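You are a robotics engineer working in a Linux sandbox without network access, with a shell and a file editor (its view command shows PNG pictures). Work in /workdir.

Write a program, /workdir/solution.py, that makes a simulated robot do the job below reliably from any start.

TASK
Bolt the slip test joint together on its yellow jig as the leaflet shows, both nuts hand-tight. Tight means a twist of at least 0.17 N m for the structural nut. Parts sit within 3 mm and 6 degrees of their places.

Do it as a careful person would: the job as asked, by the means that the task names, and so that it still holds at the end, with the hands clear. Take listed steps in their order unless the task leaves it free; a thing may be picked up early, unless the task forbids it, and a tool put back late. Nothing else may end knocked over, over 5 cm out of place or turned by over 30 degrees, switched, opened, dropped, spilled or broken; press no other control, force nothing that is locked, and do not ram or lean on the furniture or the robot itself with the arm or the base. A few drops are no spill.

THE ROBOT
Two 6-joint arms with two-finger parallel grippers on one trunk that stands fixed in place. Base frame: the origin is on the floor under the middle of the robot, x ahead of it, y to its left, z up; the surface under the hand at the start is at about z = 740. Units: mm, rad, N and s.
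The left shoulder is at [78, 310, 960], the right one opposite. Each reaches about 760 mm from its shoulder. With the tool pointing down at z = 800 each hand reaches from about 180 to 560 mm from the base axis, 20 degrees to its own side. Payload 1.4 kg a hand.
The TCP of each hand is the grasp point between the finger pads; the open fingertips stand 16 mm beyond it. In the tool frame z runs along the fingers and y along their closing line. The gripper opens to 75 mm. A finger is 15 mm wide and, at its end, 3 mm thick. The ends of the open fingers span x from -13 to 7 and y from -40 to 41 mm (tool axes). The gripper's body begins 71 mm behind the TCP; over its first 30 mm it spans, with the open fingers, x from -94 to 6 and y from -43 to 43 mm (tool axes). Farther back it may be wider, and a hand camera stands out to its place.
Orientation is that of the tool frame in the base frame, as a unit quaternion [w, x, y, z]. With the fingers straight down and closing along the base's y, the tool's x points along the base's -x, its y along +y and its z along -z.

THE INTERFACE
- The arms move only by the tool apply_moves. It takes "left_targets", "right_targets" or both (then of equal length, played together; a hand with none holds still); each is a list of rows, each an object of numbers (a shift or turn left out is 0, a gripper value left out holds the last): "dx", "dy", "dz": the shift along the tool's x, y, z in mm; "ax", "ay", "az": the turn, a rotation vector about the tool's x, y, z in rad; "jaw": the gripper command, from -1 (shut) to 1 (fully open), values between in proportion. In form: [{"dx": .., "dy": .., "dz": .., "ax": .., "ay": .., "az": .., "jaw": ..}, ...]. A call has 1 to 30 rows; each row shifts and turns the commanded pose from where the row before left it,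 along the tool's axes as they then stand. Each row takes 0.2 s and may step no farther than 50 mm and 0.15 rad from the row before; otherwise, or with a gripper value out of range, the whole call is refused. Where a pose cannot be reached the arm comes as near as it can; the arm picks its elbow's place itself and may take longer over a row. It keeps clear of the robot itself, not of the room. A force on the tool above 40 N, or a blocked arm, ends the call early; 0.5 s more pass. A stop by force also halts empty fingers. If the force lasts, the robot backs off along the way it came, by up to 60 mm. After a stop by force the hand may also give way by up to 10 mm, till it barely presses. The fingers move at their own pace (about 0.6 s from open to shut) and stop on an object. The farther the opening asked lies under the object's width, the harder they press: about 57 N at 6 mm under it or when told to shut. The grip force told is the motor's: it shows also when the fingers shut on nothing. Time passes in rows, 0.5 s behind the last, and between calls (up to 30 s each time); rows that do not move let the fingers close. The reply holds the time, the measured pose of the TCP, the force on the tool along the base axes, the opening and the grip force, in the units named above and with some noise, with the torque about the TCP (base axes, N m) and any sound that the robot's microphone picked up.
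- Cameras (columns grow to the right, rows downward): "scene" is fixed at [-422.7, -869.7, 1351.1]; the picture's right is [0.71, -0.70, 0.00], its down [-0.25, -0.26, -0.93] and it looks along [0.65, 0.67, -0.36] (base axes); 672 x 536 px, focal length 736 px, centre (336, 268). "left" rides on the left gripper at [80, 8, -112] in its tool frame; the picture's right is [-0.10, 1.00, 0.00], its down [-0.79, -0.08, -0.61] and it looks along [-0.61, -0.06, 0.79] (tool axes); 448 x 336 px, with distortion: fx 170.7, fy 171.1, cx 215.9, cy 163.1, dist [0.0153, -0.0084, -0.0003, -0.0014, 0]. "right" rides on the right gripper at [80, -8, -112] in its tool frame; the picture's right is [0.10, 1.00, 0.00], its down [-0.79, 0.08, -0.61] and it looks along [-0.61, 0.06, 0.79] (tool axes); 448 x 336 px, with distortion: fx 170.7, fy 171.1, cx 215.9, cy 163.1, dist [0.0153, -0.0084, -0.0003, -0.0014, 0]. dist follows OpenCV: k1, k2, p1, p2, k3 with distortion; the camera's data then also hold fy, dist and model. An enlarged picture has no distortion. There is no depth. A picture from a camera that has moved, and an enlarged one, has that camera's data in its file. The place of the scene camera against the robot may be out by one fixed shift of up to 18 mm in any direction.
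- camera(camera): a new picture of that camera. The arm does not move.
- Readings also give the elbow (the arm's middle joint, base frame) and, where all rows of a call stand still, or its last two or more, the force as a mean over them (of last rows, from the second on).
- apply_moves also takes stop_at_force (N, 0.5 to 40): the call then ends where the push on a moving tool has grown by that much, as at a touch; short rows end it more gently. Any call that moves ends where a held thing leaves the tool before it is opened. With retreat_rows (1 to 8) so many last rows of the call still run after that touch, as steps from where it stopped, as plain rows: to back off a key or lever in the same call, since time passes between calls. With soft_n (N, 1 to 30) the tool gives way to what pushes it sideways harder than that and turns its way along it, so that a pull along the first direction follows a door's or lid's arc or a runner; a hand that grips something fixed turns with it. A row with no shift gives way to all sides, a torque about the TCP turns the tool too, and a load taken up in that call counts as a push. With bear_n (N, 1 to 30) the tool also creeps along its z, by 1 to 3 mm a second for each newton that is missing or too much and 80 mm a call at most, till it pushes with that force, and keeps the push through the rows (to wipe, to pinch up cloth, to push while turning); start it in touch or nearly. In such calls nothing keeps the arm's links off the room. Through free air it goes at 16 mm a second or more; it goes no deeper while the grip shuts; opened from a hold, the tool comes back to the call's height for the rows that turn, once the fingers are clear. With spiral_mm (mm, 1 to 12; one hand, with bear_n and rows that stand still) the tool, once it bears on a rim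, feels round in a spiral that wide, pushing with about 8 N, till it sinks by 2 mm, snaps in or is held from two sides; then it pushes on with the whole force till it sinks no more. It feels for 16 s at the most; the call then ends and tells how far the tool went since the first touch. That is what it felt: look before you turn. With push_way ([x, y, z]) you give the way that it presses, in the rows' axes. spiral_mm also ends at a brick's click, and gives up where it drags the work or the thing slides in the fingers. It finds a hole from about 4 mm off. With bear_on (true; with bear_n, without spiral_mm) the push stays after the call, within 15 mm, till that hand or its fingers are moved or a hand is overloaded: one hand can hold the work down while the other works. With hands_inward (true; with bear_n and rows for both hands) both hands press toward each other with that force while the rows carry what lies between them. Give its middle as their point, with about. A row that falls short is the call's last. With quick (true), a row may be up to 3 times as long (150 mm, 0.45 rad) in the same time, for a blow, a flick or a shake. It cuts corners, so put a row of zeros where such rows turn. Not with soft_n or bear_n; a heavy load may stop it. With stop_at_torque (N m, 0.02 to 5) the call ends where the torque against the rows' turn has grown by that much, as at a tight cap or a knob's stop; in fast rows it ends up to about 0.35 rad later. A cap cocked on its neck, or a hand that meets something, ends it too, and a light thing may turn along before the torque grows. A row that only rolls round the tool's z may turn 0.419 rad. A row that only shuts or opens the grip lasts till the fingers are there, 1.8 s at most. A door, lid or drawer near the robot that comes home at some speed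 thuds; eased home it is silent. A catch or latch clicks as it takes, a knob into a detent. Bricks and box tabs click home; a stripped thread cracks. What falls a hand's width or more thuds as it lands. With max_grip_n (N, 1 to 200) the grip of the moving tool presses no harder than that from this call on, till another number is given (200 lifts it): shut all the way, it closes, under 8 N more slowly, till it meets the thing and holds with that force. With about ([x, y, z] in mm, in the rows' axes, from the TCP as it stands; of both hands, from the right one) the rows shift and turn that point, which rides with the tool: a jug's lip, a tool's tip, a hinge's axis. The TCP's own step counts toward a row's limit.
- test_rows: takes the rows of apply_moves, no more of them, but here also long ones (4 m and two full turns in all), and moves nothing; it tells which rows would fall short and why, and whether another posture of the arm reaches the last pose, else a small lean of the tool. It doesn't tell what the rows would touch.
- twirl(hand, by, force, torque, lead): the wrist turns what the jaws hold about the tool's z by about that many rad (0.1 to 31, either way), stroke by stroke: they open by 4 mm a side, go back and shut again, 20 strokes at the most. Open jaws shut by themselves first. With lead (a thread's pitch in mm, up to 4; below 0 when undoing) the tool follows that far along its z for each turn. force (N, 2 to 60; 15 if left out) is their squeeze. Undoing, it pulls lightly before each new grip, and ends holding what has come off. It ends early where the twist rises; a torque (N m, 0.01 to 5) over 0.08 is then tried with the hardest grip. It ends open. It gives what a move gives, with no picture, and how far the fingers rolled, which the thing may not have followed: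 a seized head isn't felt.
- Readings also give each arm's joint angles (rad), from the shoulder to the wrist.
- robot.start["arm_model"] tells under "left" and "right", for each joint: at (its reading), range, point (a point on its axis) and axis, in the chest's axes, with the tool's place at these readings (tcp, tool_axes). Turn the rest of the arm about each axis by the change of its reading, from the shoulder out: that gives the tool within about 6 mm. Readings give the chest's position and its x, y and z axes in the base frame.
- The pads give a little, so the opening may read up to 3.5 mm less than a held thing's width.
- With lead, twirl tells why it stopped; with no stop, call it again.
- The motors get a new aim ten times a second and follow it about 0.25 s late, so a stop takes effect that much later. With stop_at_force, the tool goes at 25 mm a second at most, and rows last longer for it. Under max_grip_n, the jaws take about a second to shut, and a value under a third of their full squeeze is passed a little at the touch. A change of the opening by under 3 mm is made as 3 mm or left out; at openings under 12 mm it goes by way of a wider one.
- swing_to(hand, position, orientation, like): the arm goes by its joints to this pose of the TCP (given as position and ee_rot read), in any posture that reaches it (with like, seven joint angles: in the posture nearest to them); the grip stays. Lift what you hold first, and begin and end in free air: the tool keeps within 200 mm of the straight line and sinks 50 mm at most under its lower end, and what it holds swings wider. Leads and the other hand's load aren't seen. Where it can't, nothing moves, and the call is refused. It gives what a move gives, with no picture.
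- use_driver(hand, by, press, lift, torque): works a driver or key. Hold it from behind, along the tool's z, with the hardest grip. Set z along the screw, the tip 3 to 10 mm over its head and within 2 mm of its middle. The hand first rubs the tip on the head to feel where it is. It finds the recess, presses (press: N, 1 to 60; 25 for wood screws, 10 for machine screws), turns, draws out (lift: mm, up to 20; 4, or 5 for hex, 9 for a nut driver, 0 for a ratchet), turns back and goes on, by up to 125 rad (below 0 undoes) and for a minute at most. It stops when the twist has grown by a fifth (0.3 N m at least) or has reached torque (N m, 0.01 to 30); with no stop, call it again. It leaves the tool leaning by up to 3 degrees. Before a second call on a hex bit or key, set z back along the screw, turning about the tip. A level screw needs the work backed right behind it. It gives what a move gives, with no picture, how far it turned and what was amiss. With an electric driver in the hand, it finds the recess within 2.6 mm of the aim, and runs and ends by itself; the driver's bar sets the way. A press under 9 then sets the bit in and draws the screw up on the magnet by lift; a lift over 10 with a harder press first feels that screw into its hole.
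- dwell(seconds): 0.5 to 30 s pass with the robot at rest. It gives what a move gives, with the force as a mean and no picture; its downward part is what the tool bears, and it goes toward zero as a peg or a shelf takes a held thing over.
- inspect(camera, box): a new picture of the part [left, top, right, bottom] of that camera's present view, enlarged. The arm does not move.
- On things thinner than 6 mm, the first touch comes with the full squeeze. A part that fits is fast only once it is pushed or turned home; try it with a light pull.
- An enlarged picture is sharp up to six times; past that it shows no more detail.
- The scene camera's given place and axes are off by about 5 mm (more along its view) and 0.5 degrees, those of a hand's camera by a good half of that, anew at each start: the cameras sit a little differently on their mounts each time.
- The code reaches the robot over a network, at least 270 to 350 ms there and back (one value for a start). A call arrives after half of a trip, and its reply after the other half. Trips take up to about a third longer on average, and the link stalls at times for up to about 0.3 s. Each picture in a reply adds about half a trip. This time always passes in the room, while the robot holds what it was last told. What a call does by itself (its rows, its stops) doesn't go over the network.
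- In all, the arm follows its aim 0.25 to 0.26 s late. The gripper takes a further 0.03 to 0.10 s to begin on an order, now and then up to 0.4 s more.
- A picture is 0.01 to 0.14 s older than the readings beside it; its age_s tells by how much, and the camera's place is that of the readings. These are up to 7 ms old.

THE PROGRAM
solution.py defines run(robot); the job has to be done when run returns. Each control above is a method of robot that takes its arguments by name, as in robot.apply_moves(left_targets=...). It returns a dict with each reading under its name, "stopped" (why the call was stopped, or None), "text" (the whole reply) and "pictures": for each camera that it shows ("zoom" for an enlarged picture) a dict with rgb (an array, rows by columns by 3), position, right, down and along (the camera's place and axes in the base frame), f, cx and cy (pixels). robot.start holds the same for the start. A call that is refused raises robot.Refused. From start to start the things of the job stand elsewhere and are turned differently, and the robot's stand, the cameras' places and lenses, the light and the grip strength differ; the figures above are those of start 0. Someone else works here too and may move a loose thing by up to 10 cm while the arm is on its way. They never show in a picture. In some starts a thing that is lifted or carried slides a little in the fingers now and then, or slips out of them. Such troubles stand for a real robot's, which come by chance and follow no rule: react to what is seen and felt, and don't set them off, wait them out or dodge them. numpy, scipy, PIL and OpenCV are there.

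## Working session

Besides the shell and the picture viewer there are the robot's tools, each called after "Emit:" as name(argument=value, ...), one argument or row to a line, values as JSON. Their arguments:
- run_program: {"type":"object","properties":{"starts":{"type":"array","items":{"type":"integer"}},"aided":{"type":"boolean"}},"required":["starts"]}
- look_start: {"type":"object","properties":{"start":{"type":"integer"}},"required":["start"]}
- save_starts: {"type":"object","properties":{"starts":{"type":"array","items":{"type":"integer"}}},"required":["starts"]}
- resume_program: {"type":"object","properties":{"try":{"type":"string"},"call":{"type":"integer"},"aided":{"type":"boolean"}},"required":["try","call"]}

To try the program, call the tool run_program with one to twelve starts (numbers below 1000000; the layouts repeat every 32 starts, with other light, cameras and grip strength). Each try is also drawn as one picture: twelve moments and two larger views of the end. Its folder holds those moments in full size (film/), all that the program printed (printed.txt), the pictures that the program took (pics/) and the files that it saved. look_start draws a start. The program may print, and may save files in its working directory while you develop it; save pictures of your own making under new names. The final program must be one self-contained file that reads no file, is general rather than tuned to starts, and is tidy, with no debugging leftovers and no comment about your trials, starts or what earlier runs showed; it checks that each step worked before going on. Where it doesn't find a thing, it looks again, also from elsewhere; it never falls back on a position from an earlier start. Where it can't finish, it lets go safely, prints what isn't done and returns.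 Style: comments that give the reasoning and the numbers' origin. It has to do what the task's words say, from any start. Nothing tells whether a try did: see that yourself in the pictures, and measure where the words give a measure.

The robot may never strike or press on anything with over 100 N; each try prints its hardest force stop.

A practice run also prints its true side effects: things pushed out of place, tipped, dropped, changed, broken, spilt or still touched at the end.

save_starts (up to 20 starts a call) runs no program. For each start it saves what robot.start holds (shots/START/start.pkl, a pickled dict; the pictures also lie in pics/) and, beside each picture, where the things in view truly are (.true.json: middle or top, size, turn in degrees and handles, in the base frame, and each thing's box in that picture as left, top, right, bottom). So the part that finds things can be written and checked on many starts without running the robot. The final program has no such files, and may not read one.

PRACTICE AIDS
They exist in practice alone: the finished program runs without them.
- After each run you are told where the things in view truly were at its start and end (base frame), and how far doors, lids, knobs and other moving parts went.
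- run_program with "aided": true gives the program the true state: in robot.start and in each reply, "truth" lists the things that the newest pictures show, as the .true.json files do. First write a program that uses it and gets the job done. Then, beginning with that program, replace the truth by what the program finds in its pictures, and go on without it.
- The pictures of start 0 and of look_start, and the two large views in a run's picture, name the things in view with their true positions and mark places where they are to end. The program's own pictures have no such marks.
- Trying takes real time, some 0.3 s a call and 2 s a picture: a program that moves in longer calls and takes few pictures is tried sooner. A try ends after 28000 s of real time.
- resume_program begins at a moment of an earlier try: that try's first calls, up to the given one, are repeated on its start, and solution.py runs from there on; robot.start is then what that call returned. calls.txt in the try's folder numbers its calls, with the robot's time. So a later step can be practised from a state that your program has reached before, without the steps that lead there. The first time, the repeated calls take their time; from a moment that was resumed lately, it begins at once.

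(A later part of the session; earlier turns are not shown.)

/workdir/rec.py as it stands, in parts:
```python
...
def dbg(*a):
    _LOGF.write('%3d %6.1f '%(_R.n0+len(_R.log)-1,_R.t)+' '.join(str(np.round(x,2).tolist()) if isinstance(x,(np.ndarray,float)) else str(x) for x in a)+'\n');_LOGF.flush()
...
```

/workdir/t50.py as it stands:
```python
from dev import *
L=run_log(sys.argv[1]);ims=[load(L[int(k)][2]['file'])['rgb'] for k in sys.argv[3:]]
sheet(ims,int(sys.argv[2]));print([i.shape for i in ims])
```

```bash
cd /workdir; cat > ev.sh <<'E'
# ev.sh RUN_START [from] [to]: the main events of a try
grep "SETBACK\|DROPPED\| new \|CHECKPOINT\|put aside\|slide \[\|stop$\|NOT SEEN\|tumbled\|again?" runs/$1/dbg.txt | grep -v "SETBACK dropped" | awk -v a=${2:-26} -v b=${3:-9999} '$1>=a && $1<=b {$2="";print}' | sed 's/\.[0-9]*,/,/g; s/\.[0-9]*\]/]/; s/CHECKPOINT/CK/; s/SETBACK/!/' | cut -c1-90 | uniq -f1 | tr '\n' ';'; echo
E
for s in 101 120 113 102; do echo "== $s"; bash ev.sh 014_start$s; done
```

```text
== 101
35  DROPPED bolt [627, -79, 828];40  new bolt q 0.75 [641, -63, 767] 10.19 0.01;66  CK 1;92  CK 2;103  DROPPED washer [512, -206, 829];110  new washer q 0.82 [546, -210, 748] 0.0 22.06 fallen;118  ! the fingers didn't close on the washer;148  CK 3;161  DROPPED washer [521, -120, 846];166  new washer q 0.79 [487, -175, 749] 0.0 0.01;192  CK 4;206  DROPPED cover plate [507, 115, 857];213  new cover plate q 0.76 [517, 190, 755] 0.0 9.81 fallen;239  CK 5;250  DROPPED pull plate [579, 302, 823];256  new pull plate q 0.77 [582, 277, 762] -170.92 0.05;282  CK 6;282  slide [665, 270, 762] cost 0.62 -1/45 125;287  ! the hand came down on something;289  slide [667, 270, 762] cost 0.62 -2/45 125;306  tumbled;306  ! the pull plate lies otherwise than thought;310  tumbled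;310  ! the pull plate lies otherwise than thought;341  CK 7;369  CK 8;383  DROPPED washer [491, -230, 853];390  new washer q 0.69 [461, -273, 759] 0.0 33.67 fallen;416  CK 9;427  DROPPED washer [525, -214, 821];432  new washer q 0.88 [531, -216, 749] 0.0 0.0;456  CK 10;467  DROPPED nut [557, -328, 814];473  new nut q 0.72 [579, -328, 754] 0.0 0.01;495  CK 11;508  DROPPED nut [507, -244, 833];513  new nut q 0.73 [488, -262, 754] 20.59 0.0;
== 120
37  DROPPED bolt [526, -266, 863];42  new bolt q 0.79 [504, -317, 774] 10.19 0.03;66  CK 1;66  take bolt [729, -394, 750] right cost 10.16 ht 8/44 skew [0, 0.0] stop;81  DROPPED bolt [625, -290, 856];88  new bolt q 0.83 [685, -352, 754] 110.38 105.67 fallen;88  take bolt [685, -352, 754] right cost 8.5 ht 11/34 skew [0, 0.0] stop;133  CK 2;148  DROPPED washer [538, -217, 848];153  new washer q 0.84 [513, -282, 749] 0.0 0.0;179  CK 3;190  DROPPED washer [473, -273, 814];196  new washer q 0.8 [483, -272, 758] 0.0 0.01;220  CK 4;231  DROPPED cover plate [434, 151, 821];238  new cover plate q 0.77 [431, 173, 760] 0.0 0.04;266  CK 5;295  CK 6;295  slide [672, 181, 762] cost 0.79 0/48 85;300  ! the hand came down on something;302  slide [672, 181, 762] cost 0.79 0/48 85;314  take pull plate [595, 182, 762] left cost 5.24 ht -76/34 skew [14, 0.0] stop;329  DROPPED pull plate [479, 63, 844];336  tumbled;336  new pull plate q 0.62 [531, 103, 762] -8.86 16.23;370  CK 7;383  DROPPED cover plate [511, 42, 845];391  new cover plate q 0.82 [497, 98, 754] 153.06 9.43 fallen;418  CK 8;429  DROPPED washer [537, -346, 805];435  new washer q 0.87 [548, -348, 759] 0.0 0.01;459  CK 9;485  CK 10;498  DROPPED nut [551, -348, 832];503  new nut q 0.83 [538, -401, 753] 41.18 0.01;525  CK 11;542  DROPPED nut [575, -316, 837];547  new nut q 0.8 [557, -382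, 753] 20.59 0.0;
== 113
99  new cover plate q 0.64 [863, -380, 742] 90.04 0.01;99  CK 0;123  CK 1;136  DROPPED bolt [586, -3, 828];153  new bolt q 0.66 [625, -81, 750] -25.46 95.32;153  take bolt [625, -81, 750] right cost 9.03 ht 57/43 skew [-10, 0.0] stop;196  CK 2;222  CK 3;236  DROPPED washer [555, -62, 851];260  new washer q 0.71 [719, -145, 740] 0.0 35.23 fallen;284  CK 4;298  DROPPED cover plate [468, 274, 834];303  new cover plate q 0.7 [435, 334, 762] 9.0 0.06;329  CK 5;333  ! the cover plate lies otherwise than thought;360  CK 6;360  slide [672, 331, 763] cost 0.77 3/48 85;380  put aside 1000000.0;385  DROPPED pull plate [578, 373, 836];391  new pull plate q 0.63 [632, 274, 753] -89.89 0.08;391  take pull plate [632, 274, 753] left cost 5.45 ht 3/30 skew [0, 0.0] stop;399  ! the fingers didn't close on the pull plate;401  take pull plate [630, 273, 752] left cost 5.44 ht 3/29 skew [0, 0.0] stop;403  again? rack 0.51 266 [132, -5, 1];404  ! the pull plate lies otherwise than thought;404  slide [632, 260, 752] cost inf -87/9 -25;404  ! no pull plate is within reach;406  again? rack 0.45 147 [85, -6, 1];406  again? rack 0.72 221 [-10, -11, 0];406  again? rack 0.73 221 [-9, -11, 0];406  again? rack 0.43 215 [-7, -57, -0];406  again? rack 0.35 241 [-4, -130, -1];409  new pull plate q 0.75 [577, 375, 758] 36.01 11.87 fallen;409  take pull plate [577, 375, 758] left cost 6.51 ht -51/30 skew [14, 0.0] stop;454  CK 7;466  DROPPED cover plate [506, 335, 817];468  slide [864, -381, 742] cost inf 89/9 125;468  ! no cover plate is within reach;472  new cover plate q 0.82 [512, 309, 762] 9.0 0.04;498  ! the cover plate doesn't go down;659  put aside 0.63;
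== 102
35  DROPPED bolt [402, -390, 835];40  new bolt q 0.75 [404, -400, 767] 50.95 0.02;64  CK 1;77  DROPPED bolt [605, -281, 855];93  new bolt q 0.74 [623, -350, 774] 30.57 0.03;117  CK 2;132  DROPPED washer [542, -123, 870];178  new washer q 0.81 [807, 551, 739] 0.0 29.31 fallen;203  CK 3;216  DROPPED washer [531, -185, 854];221  new washer q 0.76 [493, -245, 742] 0.0 0.01;245  CK 4;271  CK 5;285  DROPPED pull plate [531, 42, 870];292  new pull plate q 0.91 [560, 114, 764] -170.92 7.77 fallen;318  CK 6;318  slide [668, 168, 762] cost 0.95 6/51 85;323  ! the hand came down on something;325  slide [668, 169, 762] cost 0.94 6/51 85;337  take pull plate [592, 160, 762] left cost 5.5 ht -77/39 skew [7, 0.0] stop;350  DROPPED pull plate [554, 119, 842];355  new pull plate q 0.86 [579, 182, 763] 9.0 0.04;355  take pull plate [579, 182, 763] left cost 5.29 ht -77/39 skew [0, 0.0] stop;405  CK 7;418  DROPPED cover plate [505, 43, 848];424  new cover plate q 0.88 [500, 111, 761] 171.07 0.05;432  ! the pull plate lies otherwise than thought;444  new cover plate q 0.7 [576, 219, 751] 99.04 3.55 fallen;444  take cover plate [576, 219, 751] left cost 6.11 ht 6/20 skew [0, 0.0] stop;447  ! the cover plate lies otherwise than thought;448  take cover plate [560, 218, 761] left cost 6.12 ht 6/19 skew [0, 0.0] stop;451  ! the pull plate lies otherwise than thought;476  new cover plate q 0.7 [710, -37, 756] 171.07 26.58 fallen;476  slide [710, -37, 756] cost inf -3/-16 90;476  ! no cover plate is within reach;501  new cover plate q 0.69 [710, -35, 756] 171.07 26.58 fallen;501  slide [710, -35, 756] cost inf -6/-16 95;501  ! no cover plate is within reach;547  new cover plate q 0.66 [711, -162, 755] 171.07 26.22 fallen;547  slide [711, -162, 755] cost inf -8/-15 65;547  ! no cover plate is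 within reach;573  new cover plate q 0.7 [710, -40, 757] 171.07 26.75 fallen;573  slide [710, -40, 757] cost inf -1/-16 90;573  ! no cover plate is within reach;588  new cover plate q 0.67 [619, 52, 743] 99.04 4.78 fallen;588  slide [619, 52, 743] cost inf -83/14 -25;588  ! no cover plate is within reach;613  new cover plate q 0.67 [711, -35, 756] 171.07 24.92 fallen;613  slide [711, -35, 756] cost inf -5/-14 65;613  ! no cover plate is within reach;638  new cover plate q 0.7 [711, -39, 756] 171.07 26.4 fallen;638  slide [711, -39, 756] cost inf -2/-16 70;638  ! no cover plate is within reach;643  new pull plate q 0.66 [502, 158, 772] 99.04 3.16 fallen;719  ! no cover plate is to be seen;
```

```bash
cd /workdir; f() { grep -v "travel\|measure jig\|measure tray" runs/014_start$1/dbg.txt | cut -c1-170 | awk -v a=$2 -v b=$3 '$1>=a && $1<=b'; }; f 102 424 433; echo; f 113 376 381; f 113 481 500 | grep -v "measure\|held q"; f 113 501 660 | grep lowered | awk 'NR%3==0' | head -8; f 120 297 300;  python t50.py runs/014_start102 3 424 427 429 431 324 322
```

```text
424  877.7    identify cover plate [1.06, 0.86, 0.88]
424  877.7    measure cover plate q 0.89 n 296 [2.8, -1.9, -1.3, 0.1, 0.0, -4.1] chi 0.81
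424  877.7   new cover plate q 0.88 [500.89, 111.51, 761.25] 171.07 0.05 
424  877.7 take cover plate [500.89, 111.51, 761.25] right cost 3.43 ht 69/40 skew [-7.0, 0.0] 
427  895.2    measure rack q 0.82 n 367 [0.0, -0.9, -0.5, 0.2, 0.1, -0.2] chi 1.75
428  895.2    identify cover plate [0.91, 0.75, 0.68]
428  895.2    measure cover plate q 0.74 n 583 [1.2, 1.6, -1.3, 0.5, 0.1, -0.0] chi 2.28
430  899.6    identify cover plate [0.84, 0.72, 0.69]
430  899.6    measure cover plate q 0.68 n 533 [-0.6, 1.0, 0.5, -0.0, 0.0, 0.1] chi 1.69
430  899.6   at 16.0 miss [2.0, -0.6, 1.3, -0.1, -0.3, -0.3] lead [-1.9, 2.7, 0.5, 0.3, 0.2, 0.2] F [-7.5, -5.3, 1.9]
432  903.2    identify cover plate [0.75, 0.62, 0.58]
432  903.2    measure pull plate q 0.62 n 442 [1.1, 1.9, -4.4, -0.4, 0.0, -0.2] chi 2.86
432  903.2 SETBACK the pull plate lies otherwise than thought

377  939.6    identify pull plate [0.85, 0.76, 0.5]
377  939.6    measure pull plate q 0.67 n 486 [0.8, -1.2, 0.3, 0.1, -0.1, -0.1] chi 1.55
377  939.6   at 0.0 miss [-0.4, -0.3, 0.8, 0.3, -0.0, 0.1] lead [-1.2, 0.4, -0.3, 0.2, 0.3, 0.1] F [-9.0, -2.5, 2.9]
378  943.0   shut 49.5 [-0.5, -1.1, -0.3, -0.1, 0.0, 0.3]
380  945.7    held q 0.51 n 385 [-1.7, -0.6, -0.4, -0.4, 0.6, -0.8] slide 0.3 *
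380  945.7    held q 0.73 n 381 [6.2, -0.1, 3.8, -1.2, 9.3, -1.3] slide 3 *
380  945.7 put aside 1000000.0
482 1181.0 offer cover plate 0 cost 2.02 ht -90/45 margin 0.55
489 1192.7   at 43.3 miss [-1.6, 0.9, 0.4, -0.1, -0.0, -0.1] lead [1.9, -3.6, 4.2, -1.2, -0.3, -0.2] F [-14.1, 2.4, -2.4]
491 1195.1   at 32.3 miss [-0.8, 0.4, -0.4, -0.1, -0.2, -0.2] lead [0.7, -3.5, 4.5, -1.4, -0.3, -0.3] F [0.3, -0.9, 0.1]
493 1198.5   lowered to 18.3 off [-0.1, -0.81, 19.76] lean 0.56 enough 22.3 F [-0.5, -0.3, 0.7] TRUE [550, 51, 809] y-90 t1
495 1202.1   lowered to -1.0 off [0.2, -1.58, 4.52] lean 1.1 enough 3.5 F [-3.1, 1.3, 3.8] TRUE [550, 51, 794] y-90 t1
497 1204.8   lowered to -6.0 off [0.73, -2.82, 3.69] lean 1.62 enough 3.5 F [-6.9, 4.2, 8.4] TRUE [551, 51, 794] y-90 t2
498 1208.6 SETBACK the cover plate doesn't go down
500 1212.1 offer cover plate 0 cost 2.05 ht -90/45 margin 0.54
515 1233.2   lowered to -6.0 off [0.48, -3.85, 3.62] lean 1.65 enough 3.5 F [0.9, 1.9, 8.3] TRUE [551, 49, 794] y-90 t2
533 1261.6   lowered to -1.0 off [0.78, -1.37, 4.34] lean 1.17 enough 3.5 F [3.9, 1.5, 4.5] TRUE [551, 50, 794] y-90 t1
551 1289.8   lowered to -1.0 off [0.68, -1.5, 4.26] lean 0.67 enough 3.5 F [-12.7, 3.2, 4.7] TRUE [551, 51, 794] y-90 t1
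581 1336.7   lowered to 18.3 off [-0.79, 2.91, 25.58] lean 0.93 enough 22.3 F [-1.0, 1.4, 5.6] TRUE [549, 56, 815] y-90 t1
599 1365.0   lowered to -1.0 off [1.07, -1.72, 4.12] lean 1.0 enough 3.5 F [6.7, 0.4, 5.2] TRUE [551, 51, 794] y-90 t1
617 1392.7   lowered to 12.3 off [-0.41, -1.84, 14.7] lean 1.14 enough 22.3 F [-7.7, 1.8, -0.2] TRUE [549, 50, 804] y-90 t1
635 1420.8   lowered to 18.3 off [0.24, -0.36, 19.45] lean 0.14 enough 22.3 F [-7.8, 1.0, -1.3] TRUE [550, 51, 809] y-90 t0
653 1449.3   lowered to 18.3 off [-0.56, -2.39, 18.33] lean 0.09 enough 22.3 F [0.8, 0.4, 0.5] TRUE [549, 49, 808] y-90 t0
297  614.1    measure rack q 0.96 n 76 [-0.4, 1.1, 0.3, 0.1, 0.0, 0.1] chi 0.85
298  614.1    identify pull plate [1.05, 0.92, 0.63]
298  614.1    measure pull plate q 0.87 n 589 [0.7, 1.1, -0.2, 0.0, -0.0, 0.1] chi 0.85
300  618.7    identify pull plate [1.06, 0.96, 0.65]
300  618.7    measure pull plate q 0.88 n 560 [-0.6, 0.4, -1.2, 0.1, -0.0, -0.0] chi 1.57
300  618.7   at 16.0 miss [-4.3, 1.4, -8.2, 0.6, 0.9, 0.1] lead [2.2, -0.1, 5.0, -0.4, -0.6, 0.3] F [-11.9, 1.4, 1.7]
300  618.7 SETBACK the hand came down on somethingTraceback (most recent call last):
  File "/workdir/t50.py", line 2, in <module>
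    L=run_log(sys.argv[1]);ims=[load(L[int(k)][2]['file'])['rgb'] for k in sys.argv[3:]]
                                     ~~~~~~~~~~~~^^^^^^^^
KeyError: 'file'
```

```bash
cd /workdir; ls; wc -l src/*.py
```

```text
__pycache__
build.py
cal.py
dev.py
ed.py
err.pkl
ev.sh
fing.pkl
lib0.py
m2.sh
meas.py
mock.py
mont.py
off.py
pics
rec.py
runs
shots
solution.py
src
src_v1
src_v2
src_v3
start0
t1.py
t10.py
t11.py
t12.py
t2.py
t20.py
t21.py
t22.py
t23.py
t24.py
t25.py
t26.py
t27.py
t28.py
t29.py
t3.py
t30.py
t31.py
t32.py
t33.py
t34.py
t35.py
t36.py
t37.py
t4.py
t40.py
t41.py
t42.py
t43.py
t44.py
t45.py
t46.py
t5.py
t50.py
t51.py
t52.py
t53.py
t6.py
t7.py
t8.py
t9.py
tail_drop.py
tail_survey.py
truth.py
v
x_survey.py
   244 src/a_geom.py
   129 src/b_parts.py
   241 src/c_vision.py
    86 src/d_kin.py
    76 src/e_belief.py
   262 src/f_arm.py
   268 src/g_scene.py
   232 src/h_plan.py
   289 src/i_work.py
   354 src/j_job.py
  2181 total
```

```bash
cd /workdir; cat src/a_geom.py src/b_parts.py
```

```text
from functools import cache

import cv2
import numpy as np
from scipy.linalg import block_diag
from scipy.spatial import ConvexHull
from scipy.spatial.transform import Rotation, Slerp

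# ---------------------------------------------------------------------------
# Rigid motions. A pose is a 4 x 4 matrix, lengths are mm, angles rad.
# ---------------------------------------------------------------------------

DEG = np.pi / 180
UP = np.array([0.0, 0.0, 1.0])


def unit(v):
    v = np.asarray(v, float)
    return v / np.maximum(np.linalg.norm(v, axis=-1, keepdims=True), 1e-9)


def rotation(vector):
    return Rotation.from_rotvec(vector).as_matrix()


def rotvec(matrix):
    return Rotation.from_matrix(matrix[:3, :3]).as_rotvec()


def pose(place=(0, 0, 0), turn=None):
    """The pose at a place; the turn is a matrix, or an angle about the vertical."""
    T = np.eye(4)
    T[:3, 3] = place
    if turn is not None:
        T[:3, :3] = turn if np.ndim(turn) else rotation(UP * turn)
    return T


def inverse(T):
    return pose(-T[:3, :3].T @ T[:3, 3], T[:3, :3].T)


def apply(T, points):
    return np.asarray(points, float) @ T[:3, :3].T + T[:3, 3]


def shifted(T, shift):
    return pose(T[:3, 3] + shift, T[:3, :3])


def twist(step, pivot):
    """The motion that turns by step[3:] about the pivot and then shifts by step[:3]."""
    R = rotation(step[3:])
    return pose(pivot + step[:3] - R @ pivot, R)


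def untwist(T, pivot):
    return np.r_[apply(T, pivot) - pivot, rotvec(T)]


def yaw_of(T):
    return np.arctan2(T[1, 0] - T[0, 1], T[0, 0] + T[1, 1])


def lean_of(T):
    return np.arccos(np.clip(T[2, 2], -1, 1))


def wrap(angle, period=2 * np.pi):
    return (angle + period / 2) % period - period / 2


def spread(*sigmas):
    """A covariance from three shifts (mm) and three turns (degrees)."""
    return np.diag((np.array(sigmas, float) * [1, 1, 1, DEG, DEG, DEG]) ** 2 + 1e-12)


# ---------------------------------------------------------------------------
# Shapes: edges to look for in pictures, and convex solids that hide them.
# ---------------------------------------------------------------------------

def rectangle(length, width, x=0.0, y=0.0):
    return np.array([(1, 1), (-1, 1), (-1, -1), (1, -1)]) * [length / 2, width / 2] + [x, y]


def polygon(sides, across_flats, x=0.0, y=0.0):
    """A regular polygon with a corner on the x axis."""
    angle = np.arange(sides) * 2 * np.pi / sides
    radius = across_flats / 2 / np.cos(np.pi / sides)
    return np.c_[np.cos(angle), np.sin(angle)] * radius + [x, y]


def upright(outline, low, high):
    return np.vstack([np.c_[outline, np.full(len(outline), z)] for z in (low, high)])


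def faces_of(corners):
    """The planes (n, d) of a convex body: n . p + d < 0 inside."""
    return np.unique(ConvexHull(corners).equations.round(6), axis=0)


class Shape:
    """Edge samples and solids in a thing's own frame.

    An edge sample is a row of: point, tangent, the normals of the two faces that meet
    there, the radius of its rounding, and its length. A rod's flank has no faces; its
    first normal is zero and its second one holds +1 or -1 for the side.
    """

    def __init__(self, step=1.0):
        self.step = step
        self.edges = np.zeros((0, 14))
        self.solids = []

    def add_edges(self, points, tangent, first, second, rounding, length):
        columns = [np.broadcast_to(v, points.shape) for v in (points, tangent, first, second)]
        columns.append(np.broadcast_to([rounding, length], (len(points), 2)))
        self.edges = np.vstack([self.edges, np.hstack(columns)])

    def line(self, a, b, first, second, rounding=0.0):
        a, b = np.array(a, float), np.array(b, float)
        length = np.linalg.norm(b - a)
        count = max(1, int(length / self.step))
        points = a + np.outer((np.arange(count) + 0.5) / count, b - a)
        if np.any(first):
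            first, second = unit(first), unit(second)
            points -= rounding * (first + second) / (1 + first @ second)
        self.add_edges(points, unit(b - a), first, second, rounding, length / count)

    def circle(self, x, y, z, diameter, first, second):
        """A level circle; the two faces' normals are given as (outward, upward)."""
        count = int(np.pi * diameter / self.step)
        angle = np.arange(count) * 2 * np.pi / count
        out = np.c_[np.cos(angle), np.sin(angle), 0 * angle]
        normals = [unit(out * n[0] + UP * n[1]) for n in (first, second)]
        self.add_edges(out * diameter / 2 + [x, y, z], np.cross(UP, out), *normals, 0.0,
                       np.pi * diameter / count)

    def rim(self, outline, z, first, second, rounding=0.0):
        """A level polygon; the normals as for a circle."""
        for a, b in zip(outline, np.roll(outline, -1, 0)):
            out = unit([b[1] - a[1], a[0] - b[0], 0])
            self.line([*a, z], [*b, z], out * first[0] + UP * first[1],
                      out * second[0] + UP * second[1], rounding)

    def posts(self, outline, low, high, rounding=0.0, sign=1):
        """The upright edges of a prism, or with sign -1 of a hole."""
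        sides = np.roll(outline, -1, 0) - outline
        out = sign * unit(np.c_[sides[:, 1], -sides[:, 0], 0 * sides[:, 0]])
        for i, corner in enumerate(outline):
            self.line([*corner, low], [*corner, high], out[i - 1], out[i], rounding)

    def solid(self, corners, holes=(), skin=0.25):
        """A body that hides what is behind it. It is shrunk so as not to hide its own edges."""
        thinner = np.array([0, 0, 0, skin])
        self.solids.append((np.array(corners, float), faces_of(corners) + thinner,
                            [faces_of(hole) - thinner for hole in holes]))

    def prism(self, outline, low, high, rounding=0.0, holes=()):
        self.rim(outline, high, (1, 0), (0, 1), rounding)
        self.rim(outline, low, (1, 0), (0, -1), rounding)
        self.posts(outline, low + rounding, high - rounding, rounding)
        self.solid(upright(outline, low, high), holes, 0.25 + 0.5 * rounding)

    def ridge(self, points, faces, rounding):
        """A chain of edges; faces gives for each of them a third point on either face."""
        for a, b, (c, d) in zip(points, points[1:], faces):
            normals = [np.cross(b - a, own - a) for own in (c, d)]
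            normals = [-n * np.sign(n @ (other - a)) for n, other in zip(normals, (d, c))]
            self.line(a, b, *normals, rounding)

    def flanks(self, x, y, diameter, low, high):
        for side in (1, -1):
            self.line([x, y, low], [x, y, high], np.zeros(3), np.full(3, side), diameter / 2)

    def rod(self, x, y, diameter, low, high, holes=()):
        self.circle(x, y, high, diameter, (1, 0), (0, 1))
        self.circle(x, y, low, diameter, (1, 0), (0, -1))
        self.flanks(x, y, diameter, low, high)
        self.solid(upright(polygon(16, diameter * 0.98, x, y), low, high), holes)

    def bore(self, x, y, diameter, low, high):
        """Adds a hole's rims, and returns the hole for the solid that has it."""
        self.circle(x, y, high, diameter, (-1, 0), (0, 1))
        self.circle(x, y, low, diameter, (-1, 0), (0, -1))
        return upright(polygon(16, diameter, x, y), low - 1, high + 1)

    def outline(self, eye):
        """The indices and points of the edge samples that face an eye."""
        P, T, A, B = (self.edges[:, i:i + 3] for i in (0, 3, 6, 9))
        rounding = self.edges[:, 12:13]
        sight = eye - P
        first, second = (A * sight).sum(1) > 0, (B * sight).sum(1) > 0
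        flank = ~A.any(1)
        across = np.cross(T, sight)
        distance = np.linalg.norm(across, axis=1, keepdims=True) + 1e-9
        across /= distance
        side = np.where(flank, B[:, 0], np.sign((across * (A + B)).sum(1)))[:, None]
        # A rounded edge shows where the line of sight grazes it, or else at its middle.
        sine = np.minimum(rounding / distance, 0.9)
        grazing = side * across * np.sqrt(1 - sine ** 2) + np.cross(across, T) * sine
        crease = (first & second & ~flank)[:, None]
        points = P + rounding * np.where(crease, unit(A + B), grazing)
        index = np.flatnonzero(first | second | flank)
        return index, points[index]

    def contains(self, points, depth=0.0):
        """Which of the points lie at least so deep in this shape."""
        inside = np.zeros(len(points), bool)
        for _, faces, holes in self.solids:
            here = (points @ faces[:, :3].T + faces[:, 3]).max(1) < -depth
            for hole in holes:
                here &= (points @ hole[:, :3].T + hole[:, 3]).max(1) > depth
            inside |= here
        return inside

    def hides(self, eye, points):
        """Which of the points lie behind or in this shape, seen from the eye."""
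        rays = points - eye
        lengths = np.linalg.norm(rays, axis=1)
        hidden = np.zeros(len(points), bool)
        for corners, faces, holes in self.solids:
            middle = corners.mean(0)
            radius = np.linalg.norm(corners - middle, axis=1).max() + 4
            along = np.clip(rays @ (middle - eye) / lengths, 0, lengths)
            near = np.linalg.norm(eye + rays * (along / lengths)[:, None] - middle, axis=1) < radius
            near = np.flatnonzero(near & ~hidden)
            if len(near):
                enter, leave = pierce(faces, eye, rays[near])
                hit = enter < leave
                for hole in holes:
                    first, last = pierce(hole, eye, rays[near])
                    hit &= (first > enter) | (last < leave)
                hidden[near] = hit
        return hidden


def pierce(faces, eye, rays):
    """The stretch of each ray, from 0 to 1, that runs inside a convex body."""
    slope = rays @ faces[:, :3].T
    slope[np.abs(slope) < 1e-9] = 1e-9
    meet = -(faces[:, :3] @ eye + faces[:, 3]) / slope
    return (np.maximum(np.where(slope < 0, meet, -np.inf).max(1), 0),
            np.minimum(np.where(slope > 0, meet, np.inf).min(1), 1))

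# ---------------------------------------------------------------------------
# The parts. Sizes are those of the M16 set as measured in enlarged pictures.
# Each part's origin is the middle of its underside; long sides run along y.
# ---------------------------------------------------------------------------

PEDESTALS = [(x, y) for x in (-90, -20) for y in (70, 0)]


def jig_shape():
    shape = Shape()
    shape.prism(rectangle(100, 260), 2, 15, 1.2)
    for side in (1, -1):
        outer, mouth, seat = (polygon(6, size, 0, 30 * side) for size in (36.4, 28, 25.1))
        shape.prism(outer, 15, 23.2, holes=[upright(polygon(6, 26, 0, 30 * side), 14, 24)])
        shape.rim(mouth, 23.2, (-1, 0.8), (0, 1))
        shape.rim(seat, 21.4, (-1, 0), (-1, 0.8))
        shape.rim(seat, 15, (-1, 0), (0, -1))
        shape.prism(rectangle(67.2, 17, 0, 107 * side), 15, 35)
        for x in (29.6, -29.6):
            foot, ridge = rectangle(8, 17, x, 107 * side), rectangle(4, 17, x, 107 * side)
            shape.posts(foot, 35, 40.5)
            shape.rim(ridge, 42.8, (1, 0.5), (0, 1))
            shape.solid(np.vstack([upright(foot, 35, 40.5), upright(ridge, 35, 42.8)]))
    return shape


def bolt_shape():
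    shape = Shape(0.5)
    shape.prism(polygon(6, 24), 0, 10, 1.1)
    shape.flanks(0, 0, 15.9, 10, 53.3)
    shape.circle(0, 0, 10, 15.9, (1, 0), (0, -1))
    shape.circle(0, 0, 53.3, 15.9, (1, 0), (1, 1))
    shape.circle(0, 0, 55.3, 12.7, (1, 1), (0, 1))
    shape.solid(np.vstack([upright(polygon(16, 15.6), 10, 53.3), upright(polygon(16, 12.5), 10, 55.3)]))
    return shape


def washer_shape():
    shape = Shape(0.5)
    shape.rod(0, 0, 30, 0, 4, [shape.bore(0, 0, 16.7, 0, 4)])
    return shape


def nut_shape():
    shape = Shape(0.5)
    shape.prism(polygon(6, 24), 0, 13, 0.7, [shape.bore(0, 0, 16.8, 0, 13)])
    return shape


def plate_shape(length, thickness, holes):
    shape = Shape(0.7)
    shape.prism(rectangle(50, length), 0, thickness, 0, [shape.bore(0, y, 18.5, 0, thickness) for y in holes])
    return shape


def rack_shape():
    shape = Shape(1.5)
    shape.prism(rectangle(300, 170), 0, 7.8, 1)
    for y in (36, -36):
        shape.solid(upright(rectangle(279, 10, 0, y), 7.8, 18))
    return shape


def tray_shape():
    shape = Shape(1.0)
    shape.prism(rectangle(220, 190), 0, 7.8, 1)
    for x, y in PEDESTALS:
        shape.rod(x, y, 22.7, 7.8, 18)
    return shape


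# Cross-sections of a finger in tool axes, from its tip up: z, the x of its front and back edge, and
# how far its inner and outer face lie beyond half the opening. The tips meet first.
FINGER = np.array([(16, 6.5, -7.5, 0, 3), (-11, 6.5, -33, 1.6, 7.7), (-42, 6.5, -62, 3.5, 20.5),
                   (-71, 6.5, -105, 5, 26)])


def finger_rings(opening, side):
    return np.array([[(x, side * (opening / 2 + y), z)
                      for x, y in ((front, inner), (front, outer), (back, outer), (back, inner))]
                     for z, front, back, inner, outer in FINGER])


def fingers_shape(opening):
    shape = Shape(0.5)
    for side in (1, -1):
        rings = finger_rings(opening, side)
        for k in range(4):
            shape.ridge(rings[:3, k], [(ring[k - 1], ring[k - 3]) for ring in rings[:2]], 0.75)
            shape.ridge(rings[0, [k - 1, k]], [(rings[1, k], rings[0, k - 3])], 0.75)
        for low, high in zip(rings, rings[1:]):
            shape.solid(np.vstack([low, high]), skin=0.6)
    return shape


def fingers_cover(opening):
    """The fingers as something that only hides; swollen, lest their edges pass for a part's."""
    shape = Shape()
    for side in (1, -1):
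        rings = finger_rings(opening, side)
        for low, high in zip(rings, rings[1:]):
            shape.solid(np.vstack([low, high]), skin=-0.5)
    shape.solid(upright(rectangle(100, 86, -44), -101, -71))
    return shape


def tub_shape():
    """A laundry tub by its foot and inner rim, with room over its middle for what is heaped in it."""
    shape = Shape(2.0)
    shape.rim(rectangle(280, 200), 0, (1, 0), (0, -1))
    shape.rim(rectangle(284, 202), 81, (1, 0), (0, 1))
    shape.solid(upright(rectangle(290, 210), 0, 81), skin=12.0)
    shape.solid(upright(rectangle(240, 140), 0, 150), skin=30.0)
    return shape


def leaflet_shape():
    """A card that leans away from the robot; its origin is the middle of its foot."""
    shape = Shape(2.0)
    up, left = np.array([np.sin(26 * DEG), 0, np.cos(26 * DEG)]), np.array([0, 210.0, 0])
    face = np.cross(up, unit(left))
    shape.line(-left, left, face, -up)
    for side in (left, -left):
        shape.line(side, side + 280 * up, face, side)
    for low in range(0, 280, 20):
        shape.solid([side + mark * up - depth * face
                     for side in (left, -left) for mark in (low, low + 20) for depth in (0, 3)])
    return shape
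```

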